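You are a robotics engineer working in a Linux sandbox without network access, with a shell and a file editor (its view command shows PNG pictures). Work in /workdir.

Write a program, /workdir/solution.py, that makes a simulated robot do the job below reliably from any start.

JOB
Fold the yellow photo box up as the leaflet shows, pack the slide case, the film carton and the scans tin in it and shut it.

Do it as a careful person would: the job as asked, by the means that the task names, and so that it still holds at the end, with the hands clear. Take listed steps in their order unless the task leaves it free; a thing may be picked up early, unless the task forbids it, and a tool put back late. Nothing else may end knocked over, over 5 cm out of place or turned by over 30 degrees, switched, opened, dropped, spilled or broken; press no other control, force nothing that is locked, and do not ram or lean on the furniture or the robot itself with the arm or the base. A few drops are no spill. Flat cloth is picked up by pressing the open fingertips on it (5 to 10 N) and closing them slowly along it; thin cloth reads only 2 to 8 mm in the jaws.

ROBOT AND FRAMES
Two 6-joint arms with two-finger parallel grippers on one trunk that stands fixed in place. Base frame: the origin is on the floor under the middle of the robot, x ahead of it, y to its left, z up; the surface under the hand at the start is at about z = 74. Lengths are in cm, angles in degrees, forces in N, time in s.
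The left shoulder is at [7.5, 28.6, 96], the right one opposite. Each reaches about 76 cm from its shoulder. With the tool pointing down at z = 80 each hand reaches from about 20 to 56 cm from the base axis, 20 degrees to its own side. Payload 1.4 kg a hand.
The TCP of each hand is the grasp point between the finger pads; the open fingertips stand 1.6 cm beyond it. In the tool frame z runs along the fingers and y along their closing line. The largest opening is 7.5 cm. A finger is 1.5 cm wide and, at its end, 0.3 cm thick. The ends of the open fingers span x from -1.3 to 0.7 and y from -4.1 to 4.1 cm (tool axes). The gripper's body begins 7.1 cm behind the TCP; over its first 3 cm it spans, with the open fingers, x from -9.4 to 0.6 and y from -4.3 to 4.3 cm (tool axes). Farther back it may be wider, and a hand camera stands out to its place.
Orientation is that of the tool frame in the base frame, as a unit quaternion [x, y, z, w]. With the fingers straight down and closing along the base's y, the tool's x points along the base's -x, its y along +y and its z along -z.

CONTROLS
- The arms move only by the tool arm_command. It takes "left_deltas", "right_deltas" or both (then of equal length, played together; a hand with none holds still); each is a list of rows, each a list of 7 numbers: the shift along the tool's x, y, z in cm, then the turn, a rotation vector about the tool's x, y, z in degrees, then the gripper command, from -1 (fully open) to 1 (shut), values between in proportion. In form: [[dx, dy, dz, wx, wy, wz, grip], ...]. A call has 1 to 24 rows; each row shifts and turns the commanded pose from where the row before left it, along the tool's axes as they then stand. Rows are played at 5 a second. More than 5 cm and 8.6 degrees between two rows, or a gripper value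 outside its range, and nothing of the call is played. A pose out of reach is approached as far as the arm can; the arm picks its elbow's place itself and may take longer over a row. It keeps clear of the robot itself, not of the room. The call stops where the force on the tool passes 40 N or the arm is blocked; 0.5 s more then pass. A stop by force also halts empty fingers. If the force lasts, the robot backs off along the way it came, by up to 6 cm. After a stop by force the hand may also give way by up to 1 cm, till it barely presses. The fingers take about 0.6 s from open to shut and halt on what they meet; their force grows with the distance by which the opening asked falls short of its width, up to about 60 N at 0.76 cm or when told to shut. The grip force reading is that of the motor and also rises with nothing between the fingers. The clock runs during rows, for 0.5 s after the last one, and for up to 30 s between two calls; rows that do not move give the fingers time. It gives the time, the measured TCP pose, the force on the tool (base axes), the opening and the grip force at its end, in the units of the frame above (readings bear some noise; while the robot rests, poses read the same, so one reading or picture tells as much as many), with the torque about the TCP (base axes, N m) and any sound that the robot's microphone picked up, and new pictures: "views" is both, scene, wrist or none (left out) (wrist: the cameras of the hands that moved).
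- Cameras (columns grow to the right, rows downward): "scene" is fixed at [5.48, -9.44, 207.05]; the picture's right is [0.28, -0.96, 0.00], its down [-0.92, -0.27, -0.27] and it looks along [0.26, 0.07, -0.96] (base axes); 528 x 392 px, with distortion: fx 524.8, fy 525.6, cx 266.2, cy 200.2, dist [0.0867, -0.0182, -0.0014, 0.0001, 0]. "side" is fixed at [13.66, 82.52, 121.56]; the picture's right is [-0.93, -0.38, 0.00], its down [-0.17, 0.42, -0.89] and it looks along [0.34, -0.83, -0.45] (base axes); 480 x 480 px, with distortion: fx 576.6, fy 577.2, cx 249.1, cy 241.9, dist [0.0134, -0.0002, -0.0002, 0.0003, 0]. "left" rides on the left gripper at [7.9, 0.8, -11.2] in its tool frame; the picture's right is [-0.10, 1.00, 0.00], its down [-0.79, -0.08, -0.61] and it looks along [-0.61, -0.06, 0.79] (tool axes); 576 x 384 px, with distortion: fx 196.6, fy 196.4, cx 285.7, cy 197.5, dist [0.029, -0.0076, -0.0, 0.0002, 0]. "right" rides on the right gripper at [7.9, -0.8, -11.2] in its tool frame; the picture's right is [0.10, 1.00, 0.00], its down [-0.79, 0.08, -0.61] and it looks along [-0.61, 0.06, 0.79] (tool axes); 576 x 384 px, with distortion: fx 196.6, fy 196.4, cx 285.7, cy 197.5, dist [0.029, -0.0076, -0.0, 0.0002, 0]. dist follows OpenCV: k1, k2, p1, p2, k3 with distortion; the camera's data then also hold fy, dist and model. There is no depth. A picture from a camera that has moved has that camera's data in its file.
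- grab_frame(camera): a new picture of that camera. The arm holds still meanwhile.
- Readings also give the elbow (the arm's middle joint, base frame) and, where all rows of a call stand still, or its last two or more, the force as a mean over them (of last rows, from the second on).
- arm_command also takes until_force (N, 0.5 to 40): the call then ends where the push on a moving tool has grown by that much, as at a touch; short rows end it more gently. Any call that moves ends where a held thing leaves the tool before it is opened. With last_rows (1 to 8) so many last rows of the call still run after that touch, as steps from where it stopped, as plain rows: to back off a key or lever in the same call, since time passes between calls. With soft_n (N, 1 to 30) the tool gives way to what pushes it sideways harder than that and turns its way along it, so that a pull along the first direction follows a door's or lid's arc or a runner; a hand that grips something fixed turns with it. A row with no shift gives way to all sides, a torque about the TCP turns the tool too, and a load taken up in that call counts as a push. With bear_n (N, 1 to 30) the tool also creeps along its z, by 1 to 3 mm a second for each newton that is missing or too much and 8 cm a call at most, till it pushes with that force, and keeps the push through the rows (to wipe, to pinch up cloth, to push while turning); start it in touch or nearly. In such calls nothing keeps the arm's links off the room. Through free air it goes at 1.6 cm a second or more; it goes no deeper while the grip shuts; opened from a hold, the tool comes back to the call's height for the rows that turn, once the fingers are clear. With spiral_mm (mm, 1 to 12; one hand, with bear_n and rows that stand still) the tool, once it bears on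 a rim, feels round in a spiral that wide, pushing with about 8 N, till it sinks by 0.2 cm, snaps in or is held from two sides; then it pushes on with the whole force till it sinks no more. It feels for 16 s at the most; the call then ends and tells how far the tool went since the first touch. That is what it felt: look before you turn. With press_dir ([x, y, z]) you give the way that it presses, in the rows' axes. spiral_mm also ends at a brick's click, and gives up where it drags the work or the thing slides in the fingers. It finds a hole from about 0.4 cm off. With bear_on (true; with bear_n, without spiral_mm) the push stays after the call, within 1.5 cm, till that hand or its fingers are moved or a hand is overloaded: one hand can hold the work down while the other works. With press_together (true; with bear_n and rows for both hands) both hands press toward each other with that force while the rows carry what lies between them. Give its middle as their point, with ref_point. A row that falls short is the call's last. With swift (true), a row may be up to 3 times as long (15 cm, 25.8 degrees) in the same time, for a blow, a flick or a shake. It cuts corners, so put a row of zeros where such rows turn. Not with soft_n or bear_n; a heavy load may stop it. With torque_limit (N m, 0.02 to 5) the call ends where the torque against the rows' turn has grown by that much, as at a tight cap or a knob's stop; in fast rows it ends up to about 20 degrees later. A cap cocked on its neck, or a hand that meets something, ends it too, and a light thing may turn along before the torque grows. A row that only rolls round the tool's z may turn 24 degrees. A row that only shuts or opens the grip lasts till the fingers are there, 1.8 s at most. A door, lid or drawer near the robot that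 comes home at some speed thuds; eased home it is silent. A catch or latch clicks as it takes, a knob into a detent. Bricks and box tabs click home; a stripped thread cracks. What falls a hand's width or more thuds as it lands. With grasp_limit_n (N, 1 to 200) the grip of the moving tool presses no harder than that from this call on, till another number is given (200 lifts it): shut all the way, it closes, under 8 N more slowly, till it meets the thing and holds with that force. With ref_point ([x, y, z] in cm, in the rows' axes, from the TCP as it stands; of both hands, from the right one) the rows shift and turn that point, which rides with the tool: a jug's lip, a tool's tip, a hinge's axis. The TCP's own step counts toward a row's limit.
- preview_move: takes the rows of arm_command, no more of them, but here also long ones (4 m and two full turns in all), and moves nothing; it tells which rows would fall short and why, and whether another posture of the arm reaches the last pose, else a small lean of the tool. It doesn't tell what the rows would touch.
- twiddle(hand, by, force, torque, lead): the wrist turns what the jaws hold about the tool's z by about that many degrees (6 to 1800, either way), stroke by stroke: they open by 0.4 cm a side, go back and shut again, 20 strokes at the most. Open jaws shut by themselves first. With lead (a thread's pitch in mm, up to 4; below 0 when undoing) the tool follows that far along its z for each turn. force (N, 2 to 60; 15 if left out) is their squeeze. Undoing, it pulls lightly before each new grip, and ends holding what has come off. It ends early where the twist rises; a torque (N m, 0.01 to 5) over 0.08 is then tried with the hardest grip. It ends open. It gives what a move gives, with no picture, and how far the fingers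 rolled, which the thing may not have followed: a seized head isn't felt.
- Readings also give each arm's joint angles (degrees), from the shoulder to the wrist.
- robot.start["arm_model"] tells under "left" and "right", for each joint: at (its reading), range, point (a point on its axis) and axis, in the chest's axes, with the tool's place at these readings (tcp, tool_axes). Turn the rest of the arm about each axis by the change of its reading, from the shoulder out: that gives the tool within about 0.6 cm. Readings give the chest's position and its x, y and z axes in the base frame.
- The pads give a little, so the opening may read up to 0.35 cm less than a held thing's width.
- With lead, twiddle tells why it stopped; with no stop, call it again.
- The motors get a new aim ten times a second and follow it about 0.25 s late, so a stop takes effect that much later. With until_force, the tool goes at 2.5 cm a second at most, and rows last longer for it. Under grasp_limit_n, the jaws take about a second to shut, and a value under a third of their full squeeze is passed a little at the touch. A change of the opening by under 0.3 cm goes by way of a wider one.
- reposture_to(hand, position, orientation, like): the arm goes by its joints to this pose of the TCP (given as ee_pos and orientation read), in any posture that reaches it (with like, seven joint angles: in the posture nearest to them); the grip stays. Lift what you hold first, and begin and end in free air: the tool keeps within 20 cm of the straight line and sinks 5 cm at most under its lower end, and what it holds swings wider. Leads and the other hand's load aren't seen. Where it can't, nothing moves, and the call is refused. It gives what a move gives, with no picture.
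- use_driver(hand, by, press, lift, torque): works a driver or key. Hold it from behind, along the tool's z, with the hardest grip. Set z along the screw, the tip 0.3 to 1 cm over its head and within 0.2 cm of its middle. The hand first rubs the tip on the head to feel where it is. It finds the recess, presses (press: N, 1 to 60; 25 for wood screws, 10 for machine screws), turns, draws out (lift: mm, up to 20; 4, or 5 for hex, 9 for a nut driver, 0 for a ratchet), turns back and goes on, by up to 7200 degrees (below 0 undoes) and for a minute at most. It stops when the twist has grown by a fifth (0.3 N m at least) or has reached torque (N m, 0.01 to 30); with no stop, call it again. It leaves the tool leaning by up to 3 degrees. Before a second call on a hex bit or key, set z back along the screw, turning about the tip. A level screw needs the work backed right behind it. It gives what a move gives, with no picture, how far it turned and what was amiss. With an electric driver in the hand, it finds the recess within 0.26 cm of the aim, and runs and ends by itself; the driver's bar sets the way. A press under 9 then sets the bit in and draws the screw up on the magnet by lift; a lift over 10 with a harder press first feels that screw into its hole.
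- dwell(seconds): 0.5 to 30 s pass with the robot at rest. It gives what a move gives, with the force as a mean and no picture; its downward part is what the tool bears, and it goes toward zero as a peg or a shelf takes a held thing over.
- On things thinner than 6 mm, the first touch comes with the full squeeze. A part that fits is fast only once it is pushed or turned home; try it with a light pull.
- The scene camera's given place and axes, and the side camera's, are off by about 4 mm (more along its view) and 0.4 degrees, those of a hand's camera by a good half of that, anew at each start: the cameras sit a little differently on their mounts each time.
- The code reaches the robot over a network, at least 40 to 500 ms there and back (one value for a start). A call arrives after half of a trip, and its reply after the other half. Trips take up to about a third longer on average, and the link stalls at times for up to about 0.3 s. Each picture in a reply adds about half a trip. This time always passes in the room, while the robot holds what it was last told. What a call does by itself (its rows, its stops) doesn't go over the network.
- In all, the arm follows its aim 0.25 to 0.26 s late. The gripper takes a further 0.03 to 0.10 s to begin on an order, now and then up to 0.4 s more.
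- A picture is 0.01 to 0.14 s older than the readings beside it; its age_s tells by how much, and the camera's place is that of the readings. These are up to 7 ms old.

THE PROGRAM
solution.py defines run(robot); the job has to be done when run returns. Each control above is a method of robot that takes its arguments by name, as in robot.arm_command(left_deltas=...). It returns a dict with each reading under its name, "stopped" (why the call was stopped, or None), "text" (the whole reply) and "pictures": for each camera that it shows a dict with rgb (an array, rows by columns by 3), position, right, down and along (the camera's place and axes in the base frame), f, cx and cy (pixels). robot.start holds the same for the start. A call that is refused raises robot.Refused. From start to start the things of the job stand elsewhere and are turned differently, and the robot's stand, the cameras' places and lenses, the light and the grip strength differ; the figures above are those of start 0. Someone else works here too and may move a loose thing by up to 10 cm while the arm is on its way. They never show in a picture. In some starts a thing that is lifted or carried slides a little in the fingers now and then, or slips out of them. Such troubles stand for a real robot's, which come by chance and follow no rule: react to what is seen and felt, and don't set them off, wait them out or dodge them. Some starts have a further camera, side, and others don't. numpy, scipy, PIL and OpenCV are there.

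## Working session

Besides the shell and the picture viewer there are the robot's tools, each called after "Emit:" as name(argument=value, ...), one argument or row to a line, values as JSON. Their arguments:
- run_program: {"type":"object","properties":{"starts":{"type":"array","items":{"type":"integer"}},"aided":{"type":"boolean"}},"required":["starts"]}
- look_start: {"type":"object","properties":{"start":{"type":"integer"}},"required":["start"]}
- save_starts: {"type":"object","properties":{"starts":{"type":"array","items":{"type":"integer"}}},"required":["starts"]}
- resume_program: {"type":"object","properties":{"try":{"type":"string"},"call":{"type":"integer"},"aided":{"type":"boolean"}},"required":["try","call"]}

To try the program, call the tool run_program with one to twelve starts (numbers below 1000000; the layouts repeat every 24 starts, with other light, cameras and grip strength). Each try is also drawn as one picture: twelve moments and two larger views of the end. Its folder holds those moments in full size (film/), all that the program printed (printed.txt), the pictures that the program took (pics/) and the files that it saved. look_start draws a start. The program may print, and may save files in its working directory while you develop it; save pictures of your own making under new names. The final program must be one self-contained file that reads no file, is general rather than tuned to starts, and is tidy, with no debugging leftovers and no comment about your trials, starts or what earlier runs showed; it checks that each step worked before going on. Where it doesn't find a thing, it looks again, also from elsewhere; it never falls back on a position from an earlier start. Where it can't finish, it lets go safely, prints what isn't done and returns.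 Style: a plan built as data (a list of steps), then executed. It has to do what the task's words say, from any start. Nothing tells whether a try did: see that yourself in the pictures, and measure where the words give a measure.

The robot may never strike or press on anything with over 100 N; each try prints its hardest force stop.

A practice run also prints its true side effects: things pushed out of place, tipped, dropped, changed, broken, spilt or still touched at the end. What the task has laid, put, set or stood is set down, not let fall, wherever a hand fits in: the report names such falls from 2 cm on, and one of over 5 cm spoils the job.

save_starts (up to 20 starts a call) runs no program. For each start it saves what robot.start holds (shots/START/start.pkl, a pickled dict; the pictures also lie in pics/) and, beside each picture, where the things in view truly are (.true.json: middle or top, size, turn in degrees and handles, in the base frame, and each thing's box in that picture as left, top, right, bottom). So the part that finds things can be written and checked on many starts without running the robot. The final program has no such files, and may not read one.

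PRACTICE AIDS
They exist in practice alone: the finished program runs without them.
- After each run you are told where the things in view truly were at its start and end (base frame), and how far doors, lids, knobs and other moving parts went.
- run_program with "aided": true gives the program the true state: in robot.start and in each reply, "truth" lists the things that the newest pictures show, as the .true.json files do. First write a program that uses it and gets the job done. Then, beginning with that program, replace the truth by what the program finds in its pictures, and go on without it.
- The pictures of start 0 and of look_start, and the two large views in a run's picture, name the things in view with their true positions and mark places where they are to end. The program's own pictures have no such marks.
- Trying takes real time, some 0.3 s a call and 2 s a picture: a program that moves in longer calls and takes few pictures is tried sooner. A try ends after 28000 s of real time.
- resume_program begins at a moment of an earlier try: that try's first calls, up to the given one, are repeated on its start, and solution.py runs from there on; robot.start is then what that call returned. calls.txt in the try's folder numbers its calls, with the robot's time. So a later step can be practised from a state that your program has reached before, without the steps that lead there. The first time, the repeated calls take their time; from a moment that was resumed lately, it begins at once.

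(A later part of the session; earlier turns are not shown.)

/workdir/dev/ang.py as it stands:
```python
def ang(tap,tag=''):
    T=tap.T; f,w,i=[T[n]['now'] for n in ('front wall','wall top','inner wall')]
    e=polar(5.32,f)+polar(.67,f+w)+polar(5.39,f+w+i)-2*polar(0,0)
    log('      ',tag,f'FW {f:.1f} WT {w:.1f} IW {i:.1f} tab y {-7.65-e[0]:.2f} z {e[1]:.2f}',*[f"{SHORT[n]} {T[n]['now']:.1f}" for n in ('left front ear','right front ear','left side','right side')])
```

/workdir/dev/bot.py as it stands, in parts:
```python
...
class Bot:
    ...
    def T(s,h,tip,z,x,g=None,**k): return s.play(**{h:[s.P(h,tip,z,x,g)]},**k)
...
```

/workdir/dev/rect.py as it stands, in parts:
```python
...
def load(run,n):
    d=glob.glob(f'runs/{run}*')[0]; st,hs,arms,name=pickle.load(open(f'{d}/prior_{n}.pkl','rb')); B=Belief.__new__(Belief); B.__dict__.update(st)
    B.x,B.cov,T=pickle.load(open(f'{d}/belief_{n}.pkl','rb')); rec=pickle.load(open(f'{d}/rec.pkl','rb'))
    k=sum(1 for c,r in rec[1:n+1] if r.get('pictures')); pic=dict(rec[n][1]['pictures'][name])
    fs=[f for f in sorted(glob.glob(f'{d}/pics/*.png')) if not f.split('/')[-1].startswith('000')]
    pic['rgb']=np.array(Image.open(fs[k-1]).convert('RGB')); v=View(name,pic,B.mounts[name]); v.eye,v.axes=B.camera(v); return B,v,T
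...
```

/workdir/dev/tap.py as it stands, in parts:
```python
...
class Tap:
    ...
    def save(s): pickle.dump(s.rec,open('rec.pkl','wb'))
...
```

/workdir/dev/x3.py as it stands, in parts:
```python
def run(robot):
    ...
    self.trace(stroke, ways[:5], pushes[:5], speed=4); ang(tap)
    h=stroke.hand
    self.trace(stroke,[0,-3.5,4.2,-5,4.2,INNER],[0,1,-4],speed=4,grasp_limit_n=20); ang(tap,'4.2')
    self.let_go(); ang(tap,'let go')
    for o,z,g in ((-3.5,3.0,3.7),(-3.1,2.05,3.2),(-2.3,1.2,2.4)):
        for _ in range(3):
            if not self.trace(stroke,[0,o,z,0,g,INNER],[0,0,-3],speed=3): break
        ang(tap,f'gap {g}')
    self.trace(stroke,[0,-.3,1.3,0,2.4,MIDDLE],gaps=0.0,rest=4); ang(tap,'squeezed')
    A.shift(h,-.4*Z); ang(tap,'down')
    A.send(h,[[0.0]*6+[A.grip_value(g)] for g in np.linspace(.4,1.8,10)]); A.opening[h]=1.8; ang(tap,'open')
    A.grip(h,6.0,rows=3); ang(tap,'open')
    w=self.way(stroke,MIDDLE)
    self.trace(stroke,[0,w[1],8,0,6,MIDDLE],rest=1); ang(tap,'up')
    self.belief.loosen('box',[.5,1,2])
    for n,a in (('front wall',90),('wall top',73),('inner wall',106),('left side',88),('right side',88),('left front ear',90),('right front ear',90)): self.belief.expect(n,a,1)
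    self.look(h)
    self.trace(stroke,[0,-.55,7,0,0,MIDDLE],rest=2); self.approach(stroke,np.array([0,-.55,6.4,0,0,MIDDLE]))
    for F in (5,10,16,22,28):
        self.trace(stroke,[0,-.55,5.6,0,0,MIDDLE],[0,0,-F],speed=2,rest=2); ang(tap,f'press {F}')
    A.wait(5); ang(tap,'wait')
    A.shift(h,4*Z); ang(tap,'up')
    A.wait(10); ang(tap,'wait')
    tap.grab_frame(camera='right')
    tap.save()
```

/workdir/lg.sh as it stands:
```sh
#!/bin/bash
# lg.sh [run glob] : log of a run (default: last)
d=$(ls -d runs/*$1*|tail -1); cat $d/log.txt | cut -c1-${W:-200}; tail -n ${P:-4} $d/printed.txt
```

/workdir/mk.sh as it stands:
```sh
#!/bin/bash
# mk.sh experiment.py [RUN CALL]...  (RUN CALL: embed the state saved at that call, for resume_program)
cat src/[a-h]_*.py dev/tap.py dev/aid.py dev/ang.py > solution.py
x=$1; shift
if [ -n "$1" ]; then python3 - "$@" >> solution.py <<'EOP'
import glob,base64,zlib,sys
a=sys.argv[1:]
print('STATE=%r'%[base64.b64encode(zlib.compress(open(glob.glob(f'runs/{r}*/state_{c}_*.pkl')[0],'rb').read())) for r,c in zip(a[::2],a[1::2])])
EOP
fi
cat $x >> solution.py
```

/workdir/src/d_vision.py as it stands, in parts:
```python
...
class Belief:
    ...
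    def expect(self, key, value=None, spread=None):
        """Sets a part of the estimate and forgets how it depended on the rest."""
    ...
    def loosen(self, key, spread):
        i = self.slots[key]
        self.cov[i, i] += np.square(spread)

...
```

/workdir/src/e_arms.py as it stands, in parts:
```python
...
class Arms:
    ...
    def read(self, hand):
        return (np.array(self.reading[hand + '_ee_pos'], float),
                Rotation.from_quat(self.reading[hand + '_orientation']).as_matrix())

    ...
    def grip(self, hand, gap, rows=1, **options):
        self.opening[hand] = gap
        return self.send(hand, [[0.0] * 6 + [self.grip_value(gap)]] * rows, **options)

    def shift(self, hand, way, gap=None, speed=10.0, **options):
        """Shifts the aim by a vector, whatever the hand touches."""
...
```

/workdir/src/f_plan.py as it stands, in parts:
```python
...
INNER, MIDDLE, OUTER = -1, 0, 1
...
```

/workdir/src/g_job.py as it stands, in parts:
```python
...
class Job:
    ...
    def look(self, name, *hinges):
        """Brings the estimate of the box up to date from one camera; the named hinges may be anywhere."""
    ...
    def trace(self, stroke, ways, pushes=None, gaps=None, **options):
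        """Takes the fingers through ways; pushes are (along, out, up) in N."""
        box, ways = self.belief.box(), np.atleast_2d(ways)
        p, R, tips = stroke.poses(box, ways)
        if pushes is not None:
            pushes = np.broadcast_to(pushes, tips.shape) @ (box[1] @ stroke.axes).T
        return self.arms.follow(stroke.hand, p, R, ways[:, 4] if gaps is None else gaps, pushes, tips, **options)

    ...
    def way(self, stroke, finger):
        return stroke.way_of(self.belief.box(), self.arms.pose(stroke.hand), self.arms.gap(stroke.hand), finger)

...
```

```bash
cd /workdir; ./lg.sh | tail -n +10
```

```text
195 r a-0.0 I[7.6 7.6] O[12.5 4.2] r-35 F[0.3 -0.1 1.9] g6.0 
196 r a-0.0 I[7.4 7.6] O[12.3 4.2] r-35 F[3.0 1.3 1.4] g6.0 
197 r a-0.1 I[-3.4 4.9] O[1.9 4.1] r-8 F[2.1 1.2 3.6] g5.4 LBE=118 RBE=115 FW=90 WT=53 IW=56
        FW 90.5 WT 53.0 IW 56.0 tab y -1.98 z 4.05 LFE 90.4 RFE 95.1 LS 92.0 RS 92.0
198 r a-0.2 I[-3.4 4.1] O[0.9 3.8] r-4 F[3.0 1.6 5.0] g4.2 RBE=116 WT=58 IW=62
       4.2 FW 90.5 WT 58.2 IW 61.5 tab y -2.37 z 3.09 LFE 90.4 RFE 95.1 LS 91.8 RS 91.8
199 l [0.13 2.57 10.96] F[0.6 0.1 -1.9] g7.5 LS=88 RS=88 LBE=95 RBE=86 WT=60
       let go FW 90.4 WT 59.6 IW 61.5 tab y -2.44 z 2.97 LFE 90.4 RFE 95.1 LS 87.8 RS 87.6
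200 r a-0.1 I[-3.3 3.1] O[0.4 3.1] r0 F[2.4 2.6 4.3] g3.7 LFE=93 RFE=93 WT=70 IW=64
       gap 3.7 FW 90.5 WT 70.1 IW 64.1 tab y -3.14 z 1.89 LFE 92.9 RFE 92.6 LS 87.5 RS 87.6
201 r a0.0 I[-2.8 2.1] O[0.4 2.2] r1 F[0.6 1.7 5.2] g3.2 2N WT=77 IW=71
       gap 3.2 FW 90.5 WT 76.8 IW 70.9 tab y -4.11 z 1.02 LFE 92.7 RFE 92.7 LS 88.2 RS 88.2
202 r a0.0 I[-2.0 1.2] O[0.4 1.2] r1 F[4.1 3.9 4.6] g2.4 3N LS=89 RS=89 LFE=90 RFE=90 FW=89 WT=87 IW=77 B=37.9,6.1,-1
       gap 2.4 FW 89.0 WT 86.7 IW 76.7 tab y -5.44 z 0.37 LFE 89.9 RFE 89.9 LS 88.9 RS 88.9
203 r a-0.1 I[-1.3 1.3] O[0.1 1.3] r-1 F[-2.0 -1.3 0.3] g1.4 14N LS=88 RS=88 WT=72 IW=101 B=37.9,6.2,0
       squeezed FW 89.4 WT 72.1 IW 100.8 tab y -6.35 z 0.33 LFE 89.8 RFE 89.6 LS 88.2 RS 88.3
204 r a-0.0 I[-1.1 1.2] O[-0.1 1.2] r-1 F[0.6 -0.3 1.2] g1.0 16N LBE=94 FW=90 WT=69 IW=109 B=37.9,6.4,0
       down FW 89.9 WT 69.3 IW 109.3 tab y -6.89 z 0.30 LFE 89.9 RFE 89.9 LS 88.2 RS 88.3
205 r a-0.2 I[-1.5 1.2] O[0.2 1.1] r-1 F[1.2 1.3 1.5] g1.8 FW=89 IW=100 B=38.1,6.1,0
       open FW 89.1 WT 69.1 IW 100.4 tab y -6.05 z 0.42 LFE 89.5 RFE 89.5 LS 88.2 RS 88.4
206 r a-0.2 I[-3.7 1.2] O[2.4 1.1] r-1 F[2.8 2.4 0.7] g6.0 LFE=89 RFE=89 FW=83 WT=53 IW=72 B=38.1,5.5,0
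       open FW 82.8 WT 53.2 IW 72.5 tab y -3.10 z 3.31 LFE 88.9 RFE 89.0 LS 87.9 RS 88.0
207 r a0.0 I[-3.6 7.9] O[2.5 7.9] r0 F[-1.4 -0.8 -1.1] g6.0 LS=82 LFE=88 FW=52 WT=42 IW=58 B=38.2,6.9,0
       up FW 51.5 WT 42.3 IW 57.8 tab y -6.18 z 7.53 LFE 88.1 RFE 88.8 LS 81.8 RS 87.5
208 look right moved [0.1 -2.2 1.5] play [0.0 0.0 -0.0 -0.1 0.1 -0.0] 167 FW:90>90(52) WT:73>73(42) IW:106>106(58) LS:88>87(82) LBE:117>117(94) RBE:113>113(86) 
209 r a-0.1 I[-2.3 7.1] O[1.0 7.1] r-0 F[-1.7 -1.8 0.0] g3.4 FW=39 WT=40 IW=56 B=38.3,6.8,1
210 r a-0.0 I[-1.4 6.4] O[0.2 6.4] r-0 F[2.6 1.7 0.7] g1.6 FW=36 WT=39 IW=55 B=38.3,6.5,1
211 r a-0.1 I[-0.4 5.2] O[-0.2 5.2] r1 F[3.9 2.6 1.1] g0.2 19N RBE=85 FW=14 WT=32 IW=47 BW=-1 B=38.2,9.8,1
       press 5 FW 13.6 WT 31.6 IW 46.7 tab y -13.11 z 7.25 LFE 88.0 RFE 88.8 LS 81.7 RS 87.5
212 r a-0.2 I[-0.4 5.2] O[-0.1 5.2] r1 F[-0.1 -0.6 2.0] g0.2 19N B=38.3,9.8,1
       press 10 FW 13.5 WT 31.6 IW 46.7 tab y -13.13 z 7.24 LFE 88.0 RFE 88.8 LS 81.7 RS 87.5
213 r a-0.3 I[-0.3 4.8] O[-0.1 4.8] r1 F[-0.6 -0.6 2.4] g0.2 19N FW=8 WT=33 IW=50
       press 16 FW 8.5 WT 33.4 IW 50.2 tab y -13.21 z 6.76 LFE 88.0 RFE 88.8 LS 81.7 RS 87.5
214 r a-0.2 I[-0.3 4.5] O[-0.1 4.5] r1 F[0.7 0.2 2.8] g0.2 19N FW=6 WT=34 IW=52
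       press 22 FW 5.5 WT 34.3 IW 52.4 tab y -13.25 z 6.46 LFE 88.0 RFE 88.8 LS 81.7 RS 87.5
215 r a-0.5 I[-0.2 4.0] O[-0.0 4.0] r2 F[2.2 1.4 2.7] g0.2 19N RS=87 FW=0 WT=36 IW=56 B=38.6,9.8,1,z74.3,t1
       press 28 FW 0.4 WT 36.3 IW 55.8 tab y -13.27 z 5.96 LFE 88.0 RFE 88.8 LS 81.7 RS 87.4
216 r a-0.6 I[-0.2 4.0] O[0.1 4.0] r2 F[-0.3 -0.3 2.8] g0.3 20N B=38.5,9.9,1
       wait FW 0.3 WT 35.8 IW 55.7 tab y -13.34 z 5.94 LFE 88.0 RFE 88.8 LS 81.7 RS 87.4
217 r a-1.5 I[-0.5 7.2] O[-0.2 7.2] r1 F[0.1 -0.6 -2.6] g0.3 19N FW=13 WT=32 IW=44 BW=0 B=39.7,9.8,1,z75.5,t3
       up FW 12.6 WT 32.4 IW 44.1 tab y -13.40 z 7.16 LFE 88.0 RFE 88.8 LS 81.7 RS 87.4
218 r a-1.3 I[-0.4 7.3] O[-0.2 7.3] r2 F[-1.4 -1.6 -1.2] g0.3 20N LID=1 B=39.6,9.7,1,z75.5,t3
       wait FW 12.7 WT 32.3 IW 43.8 tab y -13.43 z 7.17 LFE 88.0 RFE 88.8 LS 81.7 RS 87.4
```

```bash
cd /workdir && python3 - <<'E'
s=open('dev/x3.py').read()
s=s.replace("""    self.trace(stroke,[0,-.3,1.3,0,2.4,MIDDLE],gaps=0.0,rest=4); ang(tap,'squeezed')
    A.shift(h,-.4*Z); ang(tap,'down')
""","""    self.trace(stroke,[0,-.3,1.4,3,2.4,MIDDLE],gaps=0.0,rest=4,grasp_limit_n=35); ang(tap,'squeezed')
    A.grip(h,0.0,rows=3); ang(tap,'squeezed')
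    w=self.way(stroke,INNER)
    self.trace(stroke,[w[0],w[1],w[2]-.2,10,1.6,INNER],[0,3,-8],gaps=0.0,spin=10,rest=2); ang(tap,'shear')
""").replace("np.linspace(.4,1.8,10)]); A.opening[h]=1.8","np.linspace(.9,2.3,10)]); A.opening[h]=2.3").replace("    self.belief.loosen('box',[.5,1,2])","    if tap.T['front wall']['now']<80: return tap.save()\n    self.belief.loosen('box',[.5,1,2])").replace("    self.look(h)","    self.belief.expect('left back ear',95,2); self.belief.expect('right back ear',86,2); self.look(h)")
open('dev/x3.py','w').write(s)
E
./mk.sh dev/x3.py 038_start21 183
```

```text
(no output)
```

Emit:
resume_program(
  try="038_start21",
  call=183,
  aided=true,
)

```text
start 21: the program ran to its end; ended at 413 s after 38 calls; force stops 0; side effects: none; picture: runs/043_start21/film.png
truly, at the start (base frame, cm): yellow photo box middle [35.6, 9.2, 74.1], turned 19.0 degrees; slide case middle [28.1, -32.3, 75.1], turned -27.0 degrees; yellow photo box inside top [35.5, 9.4, 74.3], turned 19.0 degrees; film carton middle [49.0, -25.3, 75.9], turned -38.0 degrees; scans tin middle [33.6, -20.2, 74.9], turned 90.0 degrees; yellow photo box left side middle [24.9, 5.6, 74.1], turned to -0.0 degrees (shut 90.0, open 0.0); yellow photo box left front ear middle [28.2, -4.1, 74.1], turned to -0.0 degrees (shut 90.0, open 0.0); yellow photo box front wall middle [38.9, -0.5, 74.1], turned to -0.0 degrees (shut 90.0, open 0.0); yellow photo box left back ear middle [21.6, 15.3, 74.1], turned to 0.0 degrees (shut 90.0, open 0.0); yellow photo box wall top middle [39.9, -3.3, 74.1], turned to -0.0 degrees (shut 90.0, open 0.0); yellow photo box inner wall middle [40.9, -6.1, 74.1], turned to -0.0 degrees (shut 90.0, open 0.0); yellow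 photo box back wall middle [32.2, 19.0, 74.1], turned to -0.0 degrees (shut 90.0, open 0.0); yellow photo box right side middle [46.3, 12.9, 74.1], turned to -0.0 degrees (shut 90.0, open 0.0); yellow photo box right front ear middle [49.6, 3.2, 74.1], turned to -0.0 degrees (shut 90.0, open 0.0); yellow photo box left lid wing middle [19.3, 25.3, 74.1], turned to 0.0 degrees (shut 90.0, open 0.0); yellow photo box lid middle [29.1, 28.3, 74.1], turned to 0.0 degrees (shut 90.0, open 0.0)
truly, at the end (base frame, cm): yellow photo box middle [38.3, 5.4, 74.2], turned 0.0 degrees; slide case middle [28.1, -32.3, 75.1], turned -27.0 degrees; yellow photo box inside top [38.3, 5.6, 74.3], turned 0.0 degrees; film carton middle [49.0, -25.3, 75.9], turned -38.0 degrees; scans tin middle [33.6, -20.2, 74.9], turned 90.0 degrees; yellow photo box wall top middle [38.2, -1.9, 79.4], turned to 94.0 degrees (shut 90.0, open 0.0); yellow photo box inner wall middle [38.2, -1.6, 76.8], turned to 85.2 degrees (shut 90.0, open 0.0); yellow photo box front wall middle [38.2, -2.3, 76.8], turned to 89.5 degrees (shut 90.0, open 0.0); yellow photo box right front ear middle [43.9, -2.0, 76.8], turned to 89.6 degrees (shut 90.0, open 0.0); yellow photo box left front ear middle [32.5, -1.9, 76.8], turned to 89.6 degrees (shut 90.0, open 0.0); yellow photo box left back ear middle [32.6, 12.6, 76.8], turned to 94.2 degrees (shut 90.0, open 0.0); yellow photo box right back ear middle [44.0, 12.9, 76.8], turned to 85.3 degrees (shut 90.0, open 0.0); yellow photo box right side middle [46.9, 5.4, 76.8], turned to 89.7 degrees (shut 90.0, open 0.0); yellow photo box back wall middle [38.3, 15.7, 74.2], turned to -0.0 degrees (shut 90.0, open 0.0); yellow photo box left side middle [29.6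, 5.5, 76.8], turned to 89.7 degrees (shut 90.0, open 0.0); yellow photo box lid middle [38.4, 25.5, 74.1], turned to 0.0 degrees (shut 90.0, open 0.0)
truly, parts that move: yellow photo box left side turns from 90 (shut) to 0 (open) degrees: -0 at the start, -0 to 92 on the way, 89.7 at the end; yellow photo box left front ear turns from 90 (shut) to 0 (open) degrees: -0 at the start, -0 to 93.4 on the way, 89.6 at the end; yellow photo box front wall turns from 90 (shut) to 0 (open) degrees: -0 at the start, -0 to 90.6 on the way, 89.5 at the end; yellow photo box left back ear turns from 90 (shut) to 0 (open) degrees: 0 at the start, 0 to 118.1 on the way, 94.2 at the end; yellow photo box wall top turns from 90 (shut) to 0 (open) degrees: -0 at the start, -0 to 94 on the way, 94 at the end; yellow photo box inner wall turns from 90 (shut) to 0 (open) degrees: -0 at the start, -0 to 109.6 on the way, 85.2 at the end; yellow photo box back wall turns from 90 (shut) to 0 (open) degrees: -0 at the start, -0 to 1.3 on the way, -0 at the end; yellow photo box right side turns from 90 (shut) to 0 (open) degrees: -0 at the start, -0 to 92 on the way, 89.7 at the end
```

```bash
cd /workdir; ./lg.sh | tail -n +16
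```

```text
       let go FW 90.1 WT 65.6 IW 59.0 tab y -2.60 z 2.66 LFE 90.5 RFE 94.9 LS 88.0 RS 87.6
199 r a-0.2 I[-3.4 3.2] O[0.3 3.2] r0 F[2.1 3.2 4.4] g3.7 LFE=93 RFE=93 FW=91 WT=74 IW=60
       gap 3.7 FW 90.6 WT 74.2 IW 60.0 tab y -3.12 z 1.83 LFE 93.4 RFE 93.4 LS 87.8 RS 87.8
200 r a-0.0 I[-2.9 2.1] O[0.3 2.1] r0 F[1.5 1.6 4.9] g3.2 LS=89 RS=89 FW=90 WT=85 IW=64
       gap 3.2 FW 90.5 WT 84.6 IW 64.4 tab y -4.20 z 0.87 LFE 92.6 RFE 92.6 LS 88.8 RS 88.8
201 r a-0.0 I[-2.2 1.4] O[0.2 1.4] r0 F[-1.5 -0.1 7.8] g2.4 5N LS=90 RS=90 LFE=90 RFE=90 FW=89 WT=92 IW=69 B=37.9,6.1,-1
       gap 2.4 FW 88.9 WT 92.4 IW 69.1 tab y -5.27 z 0.36 LFE 89.5 RFE 89.5 LS 89.5 RS 89.5
202 r a0.0 I[-1.1 1.6] O[-0.3 1.6] r2 F[-4.6 -2.4 5.3] g0.9 36N LS=88 RS=88 LBE=94 FW=90 WT=70 IW=110 B=38.0,6.5,0
       squeezed FW 90.3 WT 70.5 IW 109.6 tab y -7.03 z 0.29 LFE 89.9 RFE 89.9 LS 88.4 RS 88.3
203 r a0.0 I[-1.1 1.6] O[-0.3 1.6] r2 F[-3.8 -1.8 5.2] g0.9 36N 
       squeezed FW 90.3 WT 70.5 IW 109.6 tab y -7.03 z 0.29 LFE 89.9 RFE 89.9 LS 88.4 RS 88.4
204 r a-0.1 I[-1.2 1.6] O[-0.1 1.8] r8 F[-1.2 1.8 12.0] g1.1 38N LS=89 RS=89 WT=77 IW=103 BW=1 B=38.1,6.6,0,z74.3,t1
       shear FW 90.5 WT 77.3 IW 103.1 tab y -7.03 z 0.21 LFE 90.0 RFE 90.0 LS 88.6 RS 88.6
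205 r a-0.2 I[-0.3 0.8] O[2.0 1.3] r13 F[4.0 3.4 0.2] g2.3 RBE=85 IW=102 BW=0 B=38.1,5.3,-1
       open FW 89.6 WT 76.6 IW 102.4 tab y -6.90 z 0.23 LFE 89.6 RFE 89.6 LS 88.6 RS 88.6
206 r a-0.1 I[-1.1 0.6] O[4.6 2.2] r15 F[-4.4 -0.9 5.9] g6.0 B=38.1,5.5,-1
       open FW 89.6 WT 76.6 IW 102.4 tab y -6.90 z 0.23 LFE 89.6 RFE 89.6 LS 88.6 RS 88.6
207 r a-0.2 I[-1.2 7.9] O[4.7 7.9] r-0 F[-3.7 -3.3 -1.4] g6.0 
       up FW 89.6 WT 76.6 IW 102.4 tab y -6.90 z 0.23 LFE 89.6 RFE 89.6 LS 88.6 RS 88.6
208 look right moved [0.1 -0.5 -0.2] play [-0.0 0.0 0.0 -0.2 -0.1 0.0] 368 WT:73>73(77) IW:106>106(102) 
209 r a0.1 I[-1.2 7.1] O[-0.0 7.1] r-0 F[2.1 1.7 0.7] g1.2 
210 r a0.0 I[-0.5 6.2] O[-0.5 6.2] r-0 F[-1.9 -1.7 0.5] g0.0 14N 
211 r a-0.3 I[-0.9 6.4] O[-0.9 6.4] r-0 F[4.2 3.0 0.2] g0.0 13N 
212 r a-0.1 I[-0.4 6.3] O[-0.4 6.3] r0 F[1.7 1.7 -1.0] g0.0 14N 
213 r a-0.1 I[-0.4 5.6] O[-0.4 5.6] r0 F[0.9 1.4 9.8] g0.0 13N !heard: click, click WT=80 IW=99
       press 5 FW 89.6 WT 80.4 IW 98.7 tab y -6.91 z 0.18 LFE 89.6 RFE 89.6 LS 88.7 RS 88.7
214 r a-0.0 I[-0.4 5.6] O[-0.4 5.6] r0 F[-0.2 -0.1 12.3] g0.0 14N 
       press 10 FW 89.6 WT 80.4 IW 98.7 tab y -6.91 z 0.18 LFE 89.6 RFE 89.6 LS 88.7 RS 88.7
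215 r a-0.0 I[-0.3 5.5] O[-0.3 5.5] r0 F[-1.5 -1.7 17.4] g0.0 14N WT=82 IW=98
       press 16 FW 89.6 WT 81.5 IW 97.6 tab y -6.90 z 0.17 LFE 89.6 RFE 89.6 LS 88.8 RS 88.8
216 r a-0.0 I[-0.4 5.4] O[-0.4 5.4] r0 F[1.8 0.1 20.2] g0.0 14N WT=84 IW=96
       press 22 FW 89.5 WT 83.5 IW 95.7 tab y -6.91 z 0.15 LFE 89.6 RFE 89.6 LS 88.9 RS 88.9
217 r a0.1 I[-0.4 5.2] O[-0.4 5.2] r1 F[-1.6 -0.1 25.8] g0.0 13N WT=90 IW=89
       press 28 FW 89.7 WT 90.4 IW 88.8 tab y -6.90 z 0.06 LFE 89.6 RFE 89.6 LS 89.2 RS 89.2
218 r a0.0 I[-0.4 5.2] O[-0.4 5.2] r0 F[-0.9 -0.5 26.5] g0.0 14N LS=90 RS=90 WT=94 IW=85
       wait FW 89.8 WT 93.8 IW 85.4 tab y -6.91 z 0.02 LFE 89.6 RFE 89.6 LS 89.6 RS 89.6
219 r a-1.5 I[-0.3 7.3] O[-0.3 7.3] r2 F[0.0 -0.8 -0.4] g0.0 13N B=38.3,5.4,0
       up FW 89.5 WT 94.0 IW 85.2 tab y -6.91 z 0.03 LFE 89.6 RFE 89.6 LS 89.7 RS 89.7
220 r a-1.5 I[-0.3 7.4] O[-0.3 7.4] r2 F[-0.1 0.1 -0.9] g0.0 14N 
       wait FW 89.5 WT 94.0 IW 85.2 tab y -6.91 z 0.03 LFE 89.6 RFE 89.6 LS 89.7 RS 89.7
```

```bash
cd /workdir
for r in 035 036; do for d in runs/${r}*; do if grep -q raise_back $d/log.txt; then echo $d; sed -n '/== raise_back/,$p' $d/log.txt | cut -c1-190 | head -30; fi; done; done; python3 -c "
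import pickle
r=pickle.load(open('runs/043_start21/rec.pkl','rb'))
for c,x in r:
    if 'click' in x.get('text',''): print([k for k in x if 'left' not in k and 'right' not in k]); print(x.get('heard'),x.get('sound'),x['text'][-300:])
"
```

```text
runs/035_start21
== raise_back t= 548.2
276 r [2.00 -7.65 7.98] F[1.9 1.5 1.1] g0.2 19N LBE=87 FW=31 WT=7 IW=54 B=37.9,10.3,0
279 r [-0.20 -2.36 1.00] F[-3.0 -2.2 2.9] g0.0 44N !stopped in row 4 (right hand): the held thing left the tool; the commanded pose is now the measured one LS=76 RS=86 RFE=98 LBE=88 FW=2 WT=
280 r [-0.29 -2.41 0.65] F[0.1 -0.9 18.3] g0.0 44N RFE=100 WT=26
282 l a-0.0 I[17.2 7.6] O[20.7 7.6] r0 F[2.8 -0.1 -0.2] g3.5 
  plan 0.2/0.4s left [0. 0. 0. 0.] [3.7 10.1 0.7]
~~~^^^^^^^^^^^^^^^^^^^^^^^^^^^^^^^^^^^^^^^^^^^^^^^^^^^^^^^^^^^^^^^^^^^^^^^^^^^^^^^^^^^^^^^^^^^^^^^^^^^^
  File "solution.py", line 1209, in take_stance
    try: return ts(s,stroke,*a,**k)
                ~~^^^^^^^^^^^^^^^^^
  File "solution.py", line 967, in take_stance
    self.look(hand)
    ~~~~~~~~~^^^^^^
  File "solution.py", line 1216, in look
    B=s.belief; pickle.dump((B.__dict__,hs,{h:(s.arms.joints(h),s.arms.gap(h)) for h in HANDS},name),open(f'prior_{s.robot.n+1}.pkl','wb')); b0=B['box'].copy(); a0=B.angles(); v=lk(s,name,*h
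                                                                                                                                                                                  ~~^^^^^^^^^^
  File "solution.py", line 883, in look
    raise Failed('the box is not where it was')
<run_path>.Failed: the box is not where it was

runs/036_start69
== raise_back t= 532.4
265 r [1.27 -7.37 7.53] F[-3.3 -2.1 2.1] g0.0 45N RFE=86 FW=74 WT=40 IW=33
268 r [-0.36 0.53 0.69] F[-2.3 -1.6 9.5] g0.0 45N FW=53 WT=26 IW=22 B=37.1,6.3,5
269 r [-0.40 0.50 0.57] F[-0.7 -0.1 20.1] g0.0 45N 
271 l a0.1 I[17.0 7.6] O[20.5 7.6] r0 F[-0.8 0.2 -0.4] g3.5 
272 look left moved [-0.0 0.5 0.3] play [0.2 -0.5 0.2 -0.6 -0.1 -0.3] 285 FW:82>82(53) WT:44>44(26) IW:36>36(22) 
  plan 0.7/0.3s left [0. 0. 0. 0.] [-0.4 -0.0 0.6]
273 l a-0.1 I[17.6 2.4] O[21.0 2.4] r0 F[0.3 0.8 1.3] g3.5 
274 l a0.2 I[19.9 2.2] O[20.2 2.2] r2 F[-0.0 2.5 2.8] g0.2 15N FLAP=93
275 l a0.1 I[14.8 14.1] O[15.0 14.3] r28 F[-1.0 2.8 0.9] g0.3 12N LID=15 FLAP=77
276 l a0.1 I[17.8 10.3] O[18.0 10.3] r14 F[2.4 0.8 0.6] g0.3 12N LID=8 FLAP=79
277 l a-0.1 I[15.2 13.5] O[18.8 13.8] r5 F[0.3 -0.6 -2.2] g3.5 RBE=80 BW=4 FLAP=89
278 look left moved [-0.0 0.3 -0.0] play [0.1 -0.5 0.0 -0.7 -0.1 -0.1] 294 BW:14>2(4) LID:-0>-1(8) FLAP:97>96(89) 
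281 l a-0.2 I[21.2 4.2] O[21.2 4.2] r-41 F[-1.0 -0.5 -0.1] g0.0 9N LID=-2 FLAP=97 B=37.2,6.3,5
282 look left moved [0.0 0.0 0.1] play [0.1 -0.0 -0.1 0.3 -0.2 -0.2] 294 LID:8>8(-2) FLAP:89>89(97) 
  plan 0.0/0.1s left [0. 0. 0. 0.] [-0.4 -0.3 0.6]
283 l a-0.4 I[20.3 0.5] O[20.3 0.5] r-43 F[-1.5 -0.4 3.8] g0.0 !stopped in row 6 (left hand): the force on the tool passed its limit at 40 N (the readings are from after the stop); the comma
284 l a-0.1 I[14.3 9.7] O[14.3 9.7] r-40 F[0.5 2.8 -1.6] g0.0 RFE=85 LBE=87 FW=50 BW=24 LID=10 B=37.3,3.3,4
285 l a-0.9 I[4.0 16.4] O[4.0 16.4] r-10 F[-2.7 12.4 0.1] g0.0 !left hand out of reach, approached as far as the arm can: row 11 (row 11: the arm would meet the other arm; short by 0.5 cm an
286 l a-0.9 I[4.0 16.4] O[4.0 16.4] r-10 F[-1.6 12.3 0.1] g0.0 !the right forearm leant on something, up to 9 N B=38.4,2.1,10,t1
287 l a-0.2 I[11.9 14.4] O[11.9 14.4] r-42 F[-2.6 -1.7 0.5] g0.0 !the right forearm leant on something, up to 9 N RBE=81 BW=20 LID=-1 FLAP=93 B=39.2,0.9,8
288 look left moved [0.2 -0.0 0.3] play [-0.1 0.1 -0.1 0.3 0.2 -0.9] 200 FW:53>53(50) BW:55>37(20) FLAP:97>97(93) 
289 r [-0.19 -0.01 9.20] F[0.4 0.4 -1.6] g0.0 45N 
== shut t= 583.5
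  plan inf/0.2s None None None
Traceback (most recent call last):
  File "solution.py", line 1238, in devrun
    log('==',*st,'t=',job.arms.reading['time_s']); getattr(job,st[0])(*st[1:]); job.stroke=None
                                                   ~~~~~~~~~~~~~~~~~~^^^^^^^^^
  File "solution.py", line 1132, in shut
['stopped', 'text', 'time_s', 'chest position', 'chest axes', 'heard', 'truth', 'pictures']
click, click None force: 13.3
right_joint angles: [37.5, 51.6, 0.0, 68.4, 60.8, 89.5, 36.2]
right_elbow: [23.98, -16.19, 112.4]
right joints allow a turn about the tool's z of: [80.0, -90.0]
chest position: [-0.01, -0.0, 96.01]
chest axes: [[1.0, 0.0, 0.0001], [0.0, 1.0, 0.0], [-0.0001, 0.0, 1.0]]
heard: click, click
```

```bash
cd /workdir && for d in runs/035* runs/036*; do if grep -q "left wing" $d/log.txt; then echo "#### $d"; sed -n '/== fold left wing/,/== raise_back/p' $d/log.txt | grep -E "LW=|RW=|FLAP=|==|look|plan|!" | cut -c1-150 | head -60; fi; done
```

```text
#### runs/035_start21
== fold left wing 86 1.5 t= 323.0
173 l a0.1 I[-0.7 7.1] O[5.8 6.7] r-4 F[0.6 0.1 0.2] g6.5 FW=54 LW=1
174 look left moved [0.5 -0.8 0.4] play [-0.0 0.1 -0.0 0.1 0.0 -0.0] 208 
  plan 3.4/0.0s left [-1.5 18.   0.   0. ] None
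177 l a0.1 I[-0.2 0.6] O[5.8 0.4] r-2 F[4.9 -1.8 9.2] g6.0 !stopped in row 3 (left hand): the force on the tool passed its limit at 40 N (the readings
179 look left moved [-0.1 0.1 1.5] play [0.0 -0.0 -0.0 0.0 -0.0 -0.0] 149 LW:16>-0(1) 
181 l a0.1 I[-0.5 0.7] O[6.1 0.4] r-2 F[2.3 -2.1 2.9] g6.6 !stopped in row 5 (left hand): the force on the tool passed its limit at 45 N (the readings
183 l a1.0 I[1.0 0.5] O[2.7 1.4] r26 F[-3.0 -1.0 11.1] g1.9 RS=85 FW=50 IW=65 LW=0 B=38.2,5.3,2
185 look left moved [-0.2 0.7 0.9] play [0.0 -0.0 0.0 -0.0 -0.0 -0.0] 127 FW:54>54(50) IW:68>68(65) LW:16>-0(0) 
189 l a0.4 I[0.5 0.5] O[4.2 2.4] r27 F[2.6 -1.5 22.0] g4.2 10N LW=30
190 l a0.1 I[1.0 2.6] O[8.4 2.7] r1 F[0.2 -1.0 0.3] g7.5 LW=10 B=37.9,5.5,3
191 look left moved [-0.2 0.1 0.5] play [0.0 -0.0 0.0 -0.0 -0.0 0.0] 133 LW:15>9(10) 
195 l a0.5 I[-0.6 0.5] O[2.5 3.7] r45 F[-1.7 2.1 16.0] g4.5 LW=63
196 l a0.0 I[-0.1 2.5] O[7.4 2.6] r1 F[-0.7 -0.3 -2.0] g7.5 LW=29
197 look left moved [0.0 -0.0 -0.2] play [-0.0 0.0 0.0 -0.0 0.1 0.0] 144 LW:35>30(29) 
200 l a0.3 I[-1.8 0.4] O[4.3 0.6] r2 F[6.6 1.2 25.9] g6.0 12N LW=30
201 l a0.4 I[-1.1 0.8] O[-0.8 1.0] r46 F[-1.2 0.1 15.7] g0.4 7N LW=140
202 l a0.2 I[-0.5 2.5] O[6.9 2.6] r1 F[-0.2 -1.8 -1.0] g7.5 LW=68
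203 look left moved [-0.1 0.0 0.3] play [0.0 -0.0 -0.0 0.0 0.1 0.0] 134 LW:70>71(68) 
206 l a0.2 I[-2.6 0.5] O[0.6 0.6] r1 F[4.6 1.1 16.0] g3.2 LW=85
207 l a0.4 I[-2.8 0.4] O[-2.1 1.0] r44 F[1.4 -6.0 23.8] g1.0 23N LW=155
209 l a0.2 I[-2.3 2.5] O[5.2 2.6] r1 F[-0.0 -0.7 -1.4] g7.5 LW=92
210 look left moved [-0.0 -0.1 0.4] play [0.0 0.0 -0.0 -0.0 -0.0 -0.0] 189 LW:70>84(92) 
== fold right wing 86 1.5 t= 410.1
213 l a0.1 I[-0.7 7.4] O[5.8 7.0] r-4 F[-0.3 -3.2 -0.5] g6.5 RBE=79 RW=1
214 look left moved [0.1 -0.1 0.0] play [-0.0 0.1 0.0 0.0 0.1 -0.1] 146 
  plan 0.0/0.1s left [  0.   0.   0. 180.] None
217 l a-0.1 I[0.1 0.3] O[4.6 0.1] r-3 F[-1.4 -2.8 16.2] g4.5 13N RW=0 B=37.9,5.4,3
218 l a-0.3 I[-0.1 0.3] O[2.6 1.6] r26 F[1.3 -2.0 20.5] g3.0 RW=9 B=37.8,5.4,3
220 look left moved [-0.0 -0.2 -0.1] play [0.0 0.0 -0.0 -0.0 0.0 -0.0] 94 RW:15>6(9) 
224 l a-0.3 I[-1.5 -0.1] O[1.7 3.0] r43 F[0.5 5.0 18.0] g4.4 6N RW=58 B=37.8,5.3,4
225 l a-0.1 I[-1.6 2.5] O[5.9 2.5] r0 F[-0.6 -3.2 0.1] g7.5 RW=25 B=37.6,5.3,4
226 look left moved [-0.2 -0.0 1.4] play [0.0 -0.0 0.0 -0.1 -0.0 -0.0] 100 RW:33>26(25) 
229 l a-0.1 I[-2.4 0.3] O[4.3 0.4] r0 F[0.1 0.3 22.2] g6.7 7N RW=26
230 l a-0.1 I[-1.7 1.1] O[0.5 3.3] r44 F[-1.1 0.3 3.6] g3.2 6N !stopped in row 12 (left hand): the force on the tool passed its limit at 46 N (the rea
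231 l a0.1 I[-3.2 1.4] O[4.3 0.8] r-5 F[-0.7 -4.0 0.7] g7.5 FW=50 RW=40 B=37.0,5.1,6
232 look left moved [-0.6 -0.1 1.8] play [0.0 0.0 0.1 -0.1 -0.1 0.0] 105 RW:70>41(40) 
235 l a0.3 I[-3.8 -0.2] O[1.3 -0.5] r-3 F[-2.6 0.5 36.5] g5.1 RW=63 B=37.0,5.0,7
236 l a0.2 I[-4.1 0.4] O[-3.4 1.0] r43 F[-0.5 0.9 10.9] g1.0 12N IW=65 RW=160 B=36.8,5.1,7
237 l a0.0 I[-5.5 1.8] O[2.0 1.2] r-5 F[-0.1 -2.9 1.5] g7.5 IW=66 RW=84
238 look left moved [-0.4 -0.1 0.1] play [0.0 0.0 0.0 -0.1 -0.0 0.0] 123 RW:70>87(84) 
241 l a0.0 I[-4.5 -0.2] O[-0.2 -0.4] r-3 F[-3.3 6.4 35.2] g4.4 10N RW=98 B=36.9,5.1,6
242 l a0.0 I[-4.8 0.3] O[-4.3 0.7] r43 F[-0.2 5.8 10.9] g0.6 FLAP=1 RW=171 B=36.8,5.1,7
244 l a0.0 I[-6.2 1.7] O[1.3 1.1] r-5 F[0.1 -1.8 1.7] g7.5 IW=66 RW=103 B=36.7,5.0,7
245 look left moved [-0.3 0.5 1.5] play [0.0 -0.0 0.0 0.0 -0.0 -0.0] 175 RW:84>102(103) 
== fold flap 86 1.5 t= 485.1
249 look left moved [0.2 -0.5 -1.1] play [-0.3 0.2 0.1 -0.1 0.1 0.4] 320 LW:92>88(92) RS:85>87(85) 
  plan 0.9/0.0s left [  0. -18.   0.   0.] None
253 l a-0.5 I[0.4 0.5] O[4.0 2.4] r28 F[0.0 3.4 13.7] g4.1 14N FLAP=33 B=36.7,5.4,7
254 l a-0.2 I[0.5 2.5] O[8.0 2.6] r0 F[1.0 -0.2 -0.7] g7.5 FLAP=11
255 look left moved [0.0 0.0 -0.8] play [-0.0 -0.0 -0.0 -0.0 -0.0 0.0] 236 FLAP:15>10(11) 
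259 l a-0.7 I[-0.9 0.3] O[2.1 3.4] r45 F[2.4 7.2 13.7] g4.4 4N LFE=86 IW=65 FLAP=66 B=36.7,5.2,7
260 l a0.1 I[-0.9 2.5] O[6.6 2.6] r0 F[1.8 -0.1 -1.2] g7.5 RFE=88 FW=52 IW=66 FLAP=33 B=36.8,4.7,7
261 look left moved [0.2 -0.6 0.5] play [-0.0 0.0 0.0 0.0 0.0 -0.0] 242 FLAP:35>33(33) 
264 l a-0.5 I[-2.6 0.3] O[3.9 0.4] r0 F[-2.2 3.0 17.6] g6.5 7N FLAP=37 B=36.8,4.8,7
265 l a-0.6 I[-2.8 0.2] O[-2.0 1.0] r43 F[1.9 -3.1 26.6] g1.1 FW=51 FLAP=156
266 l a-0.0 I[-2.7 2.5] O[4.8 2.5] r0 F[2.2 -0.3 -1.2] g7.5 FW=52 FLAP=78
267 look left moved [-0.1 0.4 -0.0] play [0.0 -0.0 -0.1 0.0 -0.1 0.0] 281 FLAP:70>119(78) 
270 l a-0.5 I[-3.0 0.2] O[0.1 0.2] r0 F[-3.0 1.0 18.1] g3.2 10N FW=51 FLAP=93 B=36.8,4.9,7
271 l a-0.7 I[-3.5 0.2] O[-2.7 0.8] r43 F[3.8 -2.3 26.0] g1.0 27N FLAP=159
#### runs/036_start69
== fold left wing 86 1.5 t= 337.6
180 look left moved [0.1 -0.0 0.4] play [-0.0 0.0 -0.0 0.1 0.0 -0.0] 231 
  plan 3.2/0.0s left [-1.5 18.   0.   0. ] None
184 l a0.4 I[1.4 0.7] O[3.1 1.7] r28 F[-0.7 -1.0 12.8] g2.0 RFE=86 FW=74 WT=50 LW=6 B=37.4,5.2,1
185 l a-0.1 I[1.4 2.6] O[8.9 2.5] r-0 F[-0.4 -1.6 -1.6] g7.5 FW=73 LW=7
186 look left moved [-0.3 0.4 1.8] play [0.0 -0.0 -0.0 0.0 -0.1 -0.0] 154 FW:77>77(73) LW:15>6(7) 
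188 l a0.0 I[-1.2 0.8] O[5.9 0.5] r-2 F[2.5 -3.2 4.6] g7.2 !stopped in row 5 (left hand): the force on the tool passed its limit at 40 N (the readings
189 l a0.4 I[-0.6 0.6] O[4.9 0.5] r-1 F[0.0 1.7 15.6] g5.5 8N FW=74 WT=49 IW=40 LW=8 B=37.3,5.2,2
190 l a0.6 I[0.2 0.7] O[3.0 3.6] r46 F[-2.3 3.1 18.0] g4.0 11N LW=53 B=37.3,5.2,1
191 l a0.2 I[0.6 2.5] O[8.1 2.6] r1 F[-0.3 -1.5 -2.4] g7.5 LW=23 B=37.2,5.2,2
192 look left moved [-0.2 0.1 0.8] play [0.0 -0.0 -0.0 0.0 -0.0 -0.0] 145 LW:32>24(23) 
195 l a0.5 I[-2.0 0.4] O[4.6 0.6] r2 F[6.3 3.1 26.0] g6.6 9N LW=24
196 l a0.6 I[-1.2 0.6] O[0.3 2.2] r48 F[-0.6 -1.6 21.9] g2.2 LW=117
197 l a0.2 I[-0.7 2.5] O[6.8 2.6] r1 F[0.7 -0.9 -1.1] g7.5 FW=75 IW=39 LW=62
198 look left moved [-0.1 -0.1 0.3] play [0.0 0.0 0.0 0.0 0.1 0.0] 146 LW:70>65(62) 
201 l a0.4 I[-2.5 0.5] O[0.7 0.6] r2 F[8.4 3.0 29.2] g3.2 LW=88
202 l a0.4 I[-2.4 0.9] O[-1.9 1.5] r45 F[2.8 -0.8 19.8] g0.8 15N LW=150
204 l a0.3 I[-2.0 2.5] O[5.5 2.6] r1 F[-0.5 -0.7 -1.3] g7.5 LW=89
205 look left moved [0.0 0.0 0.1] play [-0.0 -0.0 -0.0 0.0 -0.0 -0.0] 201 LW:70>84(89) 
== fold right wing 86 1.5 t= 404.1
209 look left moved [0.0 0.0 0.1] play [0.0 -0.0 0.0 -0.0 -0.0 -0.0] 148 
  plan 0.0/0.1s left [  0.   0.   0. 180.] None
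212 l a0.0 I[0.3 0.5] O[4.6 0.3] r-2 F[-0.2 2.1 16.9] g4.3 10N RFE=87 FW=76 RW=1
213 l a-0.0 I[-0.3 0.2] O[3.5 2.1] r26 F[-0.5 -0.9 21.3] g4.2 11N RW=30
214 l a0.1 I[-0.2 2.6] O[7.3 2.6] r0 F[-0.1 -4.3 0.3] g7.5 RW=9
215 look left moved [0.1 0.0 -0.2] play [-0.0 -0.0 -0.0 -0.0 -0.0 -0.0] 95 RW:15>8(9) 
218 l a-0.1 I[-1.1 0.4] O[4.5 0.3] r-2 F[-0.0 1.7 20.8] g5.6 14N RW=10 B=37.3,5.3,2
219 l a-0.3 I[-1.4 0.2] O[1.6 3.0] r43 F[0.3 4.3 17.7] g4.1 6N LFE=89 FW=77 IW=38 RW=53 B=37.1,5.1,4
220 l a0.1 I[-1.4 2.6] O[6.2 2.6] r0 F[0.1 -2.7 1.3] g7.5 WT=46 RW=24
221 look left moved [-0.2 -0.2 1.5] play [0.0 0.0 0.0 -0.0 -0.0 -0.0] 94 RW:34>23(24) 
224 l a-0.1 I[-2.3 0.4] O[4.2 0.5] r0 F[-0.6 -2.9 19.7] g6.4 9N FW=78 RW=25
225 l a-0.2 I[-2.9 -0.1] O[-2.3 0.5] r43 F[-0.3 1.1 16.4] g0.9 7N LW=88 RW=150
226 l a0.1 I[-2.8 2.6] O[4.7 2.6] r-0 F[-0.0 -3.8 0.4] g7.5 RW=75
227 look left moved [-0.0 0.1 0.1] play [0.0 -0.0 0.0 -0.1 0.0 0.0] 108 RW:70>78(75) 
230 l a-0.0 I[-3.1 0.5] O[0.1 0.5] r0 F[-1.2 -1.3 20.4] g3.2 14N RW=93
231 l a-0.1 I[-4.1 -0.3] O[-3.4 0.4] r41 F[1.4 2.4 25.4] g1.0 11N RW=158
233 l a0.1 I[-4.1 2.5] O[3.4 2.5] r0 F[-0.2 -2.5 1.2] g7.5 IW=37 RW=95 B=37.1,5.0,4
234 look left moved [-0.0 0.1 0.3] play [0.0 -0.0 0.1 -0.1 0.0 -0.0] 154 RW:75>98(95) 
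== fold flap 86 1.5 t= 469.7
238 look left moved [0.1 -0.2 -0.5] play [-0.1 0.1 0.0 -0.0 0.0 0.1] 329 LW:88>83(88) 
  plan 0.7/0.0s left [  0. -18.   0.   0.] None
242 l a-0.2 I[0.4 0.6] O[4.1 2.6] r28 F[0.8 1.9 17.3] g4.1 12N FLAP=31
243 l a-0.2 I[0.4 2.6] O[7.9 2.7] r0 F[-1.5 -0.6 -0.5] g7.5 FLAP=9
244 look left moved [-0.0 0.1 -0.4] play [0.0 -0.0 0.0 -0.1 -0.1 0.0] 239 FLAP:15>9(9) 
247 l a-0.3 I[-1.1 0.5] O[4.8 0.4] r-1 F[-2.2 3.4 19.9] g5.9 9N FLAP=10 B=37.1,5.4,3
248 l a-0.4 I[-0.8 0.6] O[2.4 3.7] r44 F[2.2 9.0 16.5] g4.5 4N FW=78 WT=45 FLAP=64 B=37.1,5.3,4
249 l a-0.1 I[-0.9 2.5] O[6.7 2.5] r0 F[0.3 -0.2 -1.8] g7.5 RFE=88 FW=82 WT=44 IW=36 FLAP=29 B=37.1,4.6,4
250 look left moved [0.1 -0.7 0.5] play [-0.0 0.0 0.0 -0.1 -0.1 -0.0] 241 FW:77>77(82) FLAP:33>29(29) 
253 l a-0.4 I[-2.5 0.6] O[4.2 0.6] r0 F[-0.5 2.1 20.9] g6.7 8N FLAP=32
254 l a-0.6 I[-2.7 0.5] O[-1.4 1.7] r44 F[2.4 -1.7 27.8] g1.9 FLAP=138
255 l a0.1 I[-2.7 2.6] O[4.8 2.6] r0 F[2.6 -0.3 -1.7] g7.5 FLAP=73
256 look left moved [0.1 0.0 0.1] play [-0.0 -0.0 0.0 -0.1 0.0 -0.0] 264 FLAP:70>74(73) 
259 l a-0.4 I[-3.1 0.6] O[0.4 0.6] r1 F[-0.5 2.9 20.1] g3.5 16N FLAP=92
260 l a-0.5 I[-3.4 0.5] O[-2.8 1.2] r43 F[2.5 1.3 19.9] g0.9 26N FLAP=162
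262 l a0.0 I[-3.3 2.5] O[4.2 2.5] r0 F[1.9 -0.5 -1.3] g7.5 FLAP=97
263 look left moved [-0.0 0.1 -0.1] play [0.0 -0.0 0.0 -0.1 -0.0 0.0] 339 FLAP:73>93(97) 
== raise_back t= 532.4
```

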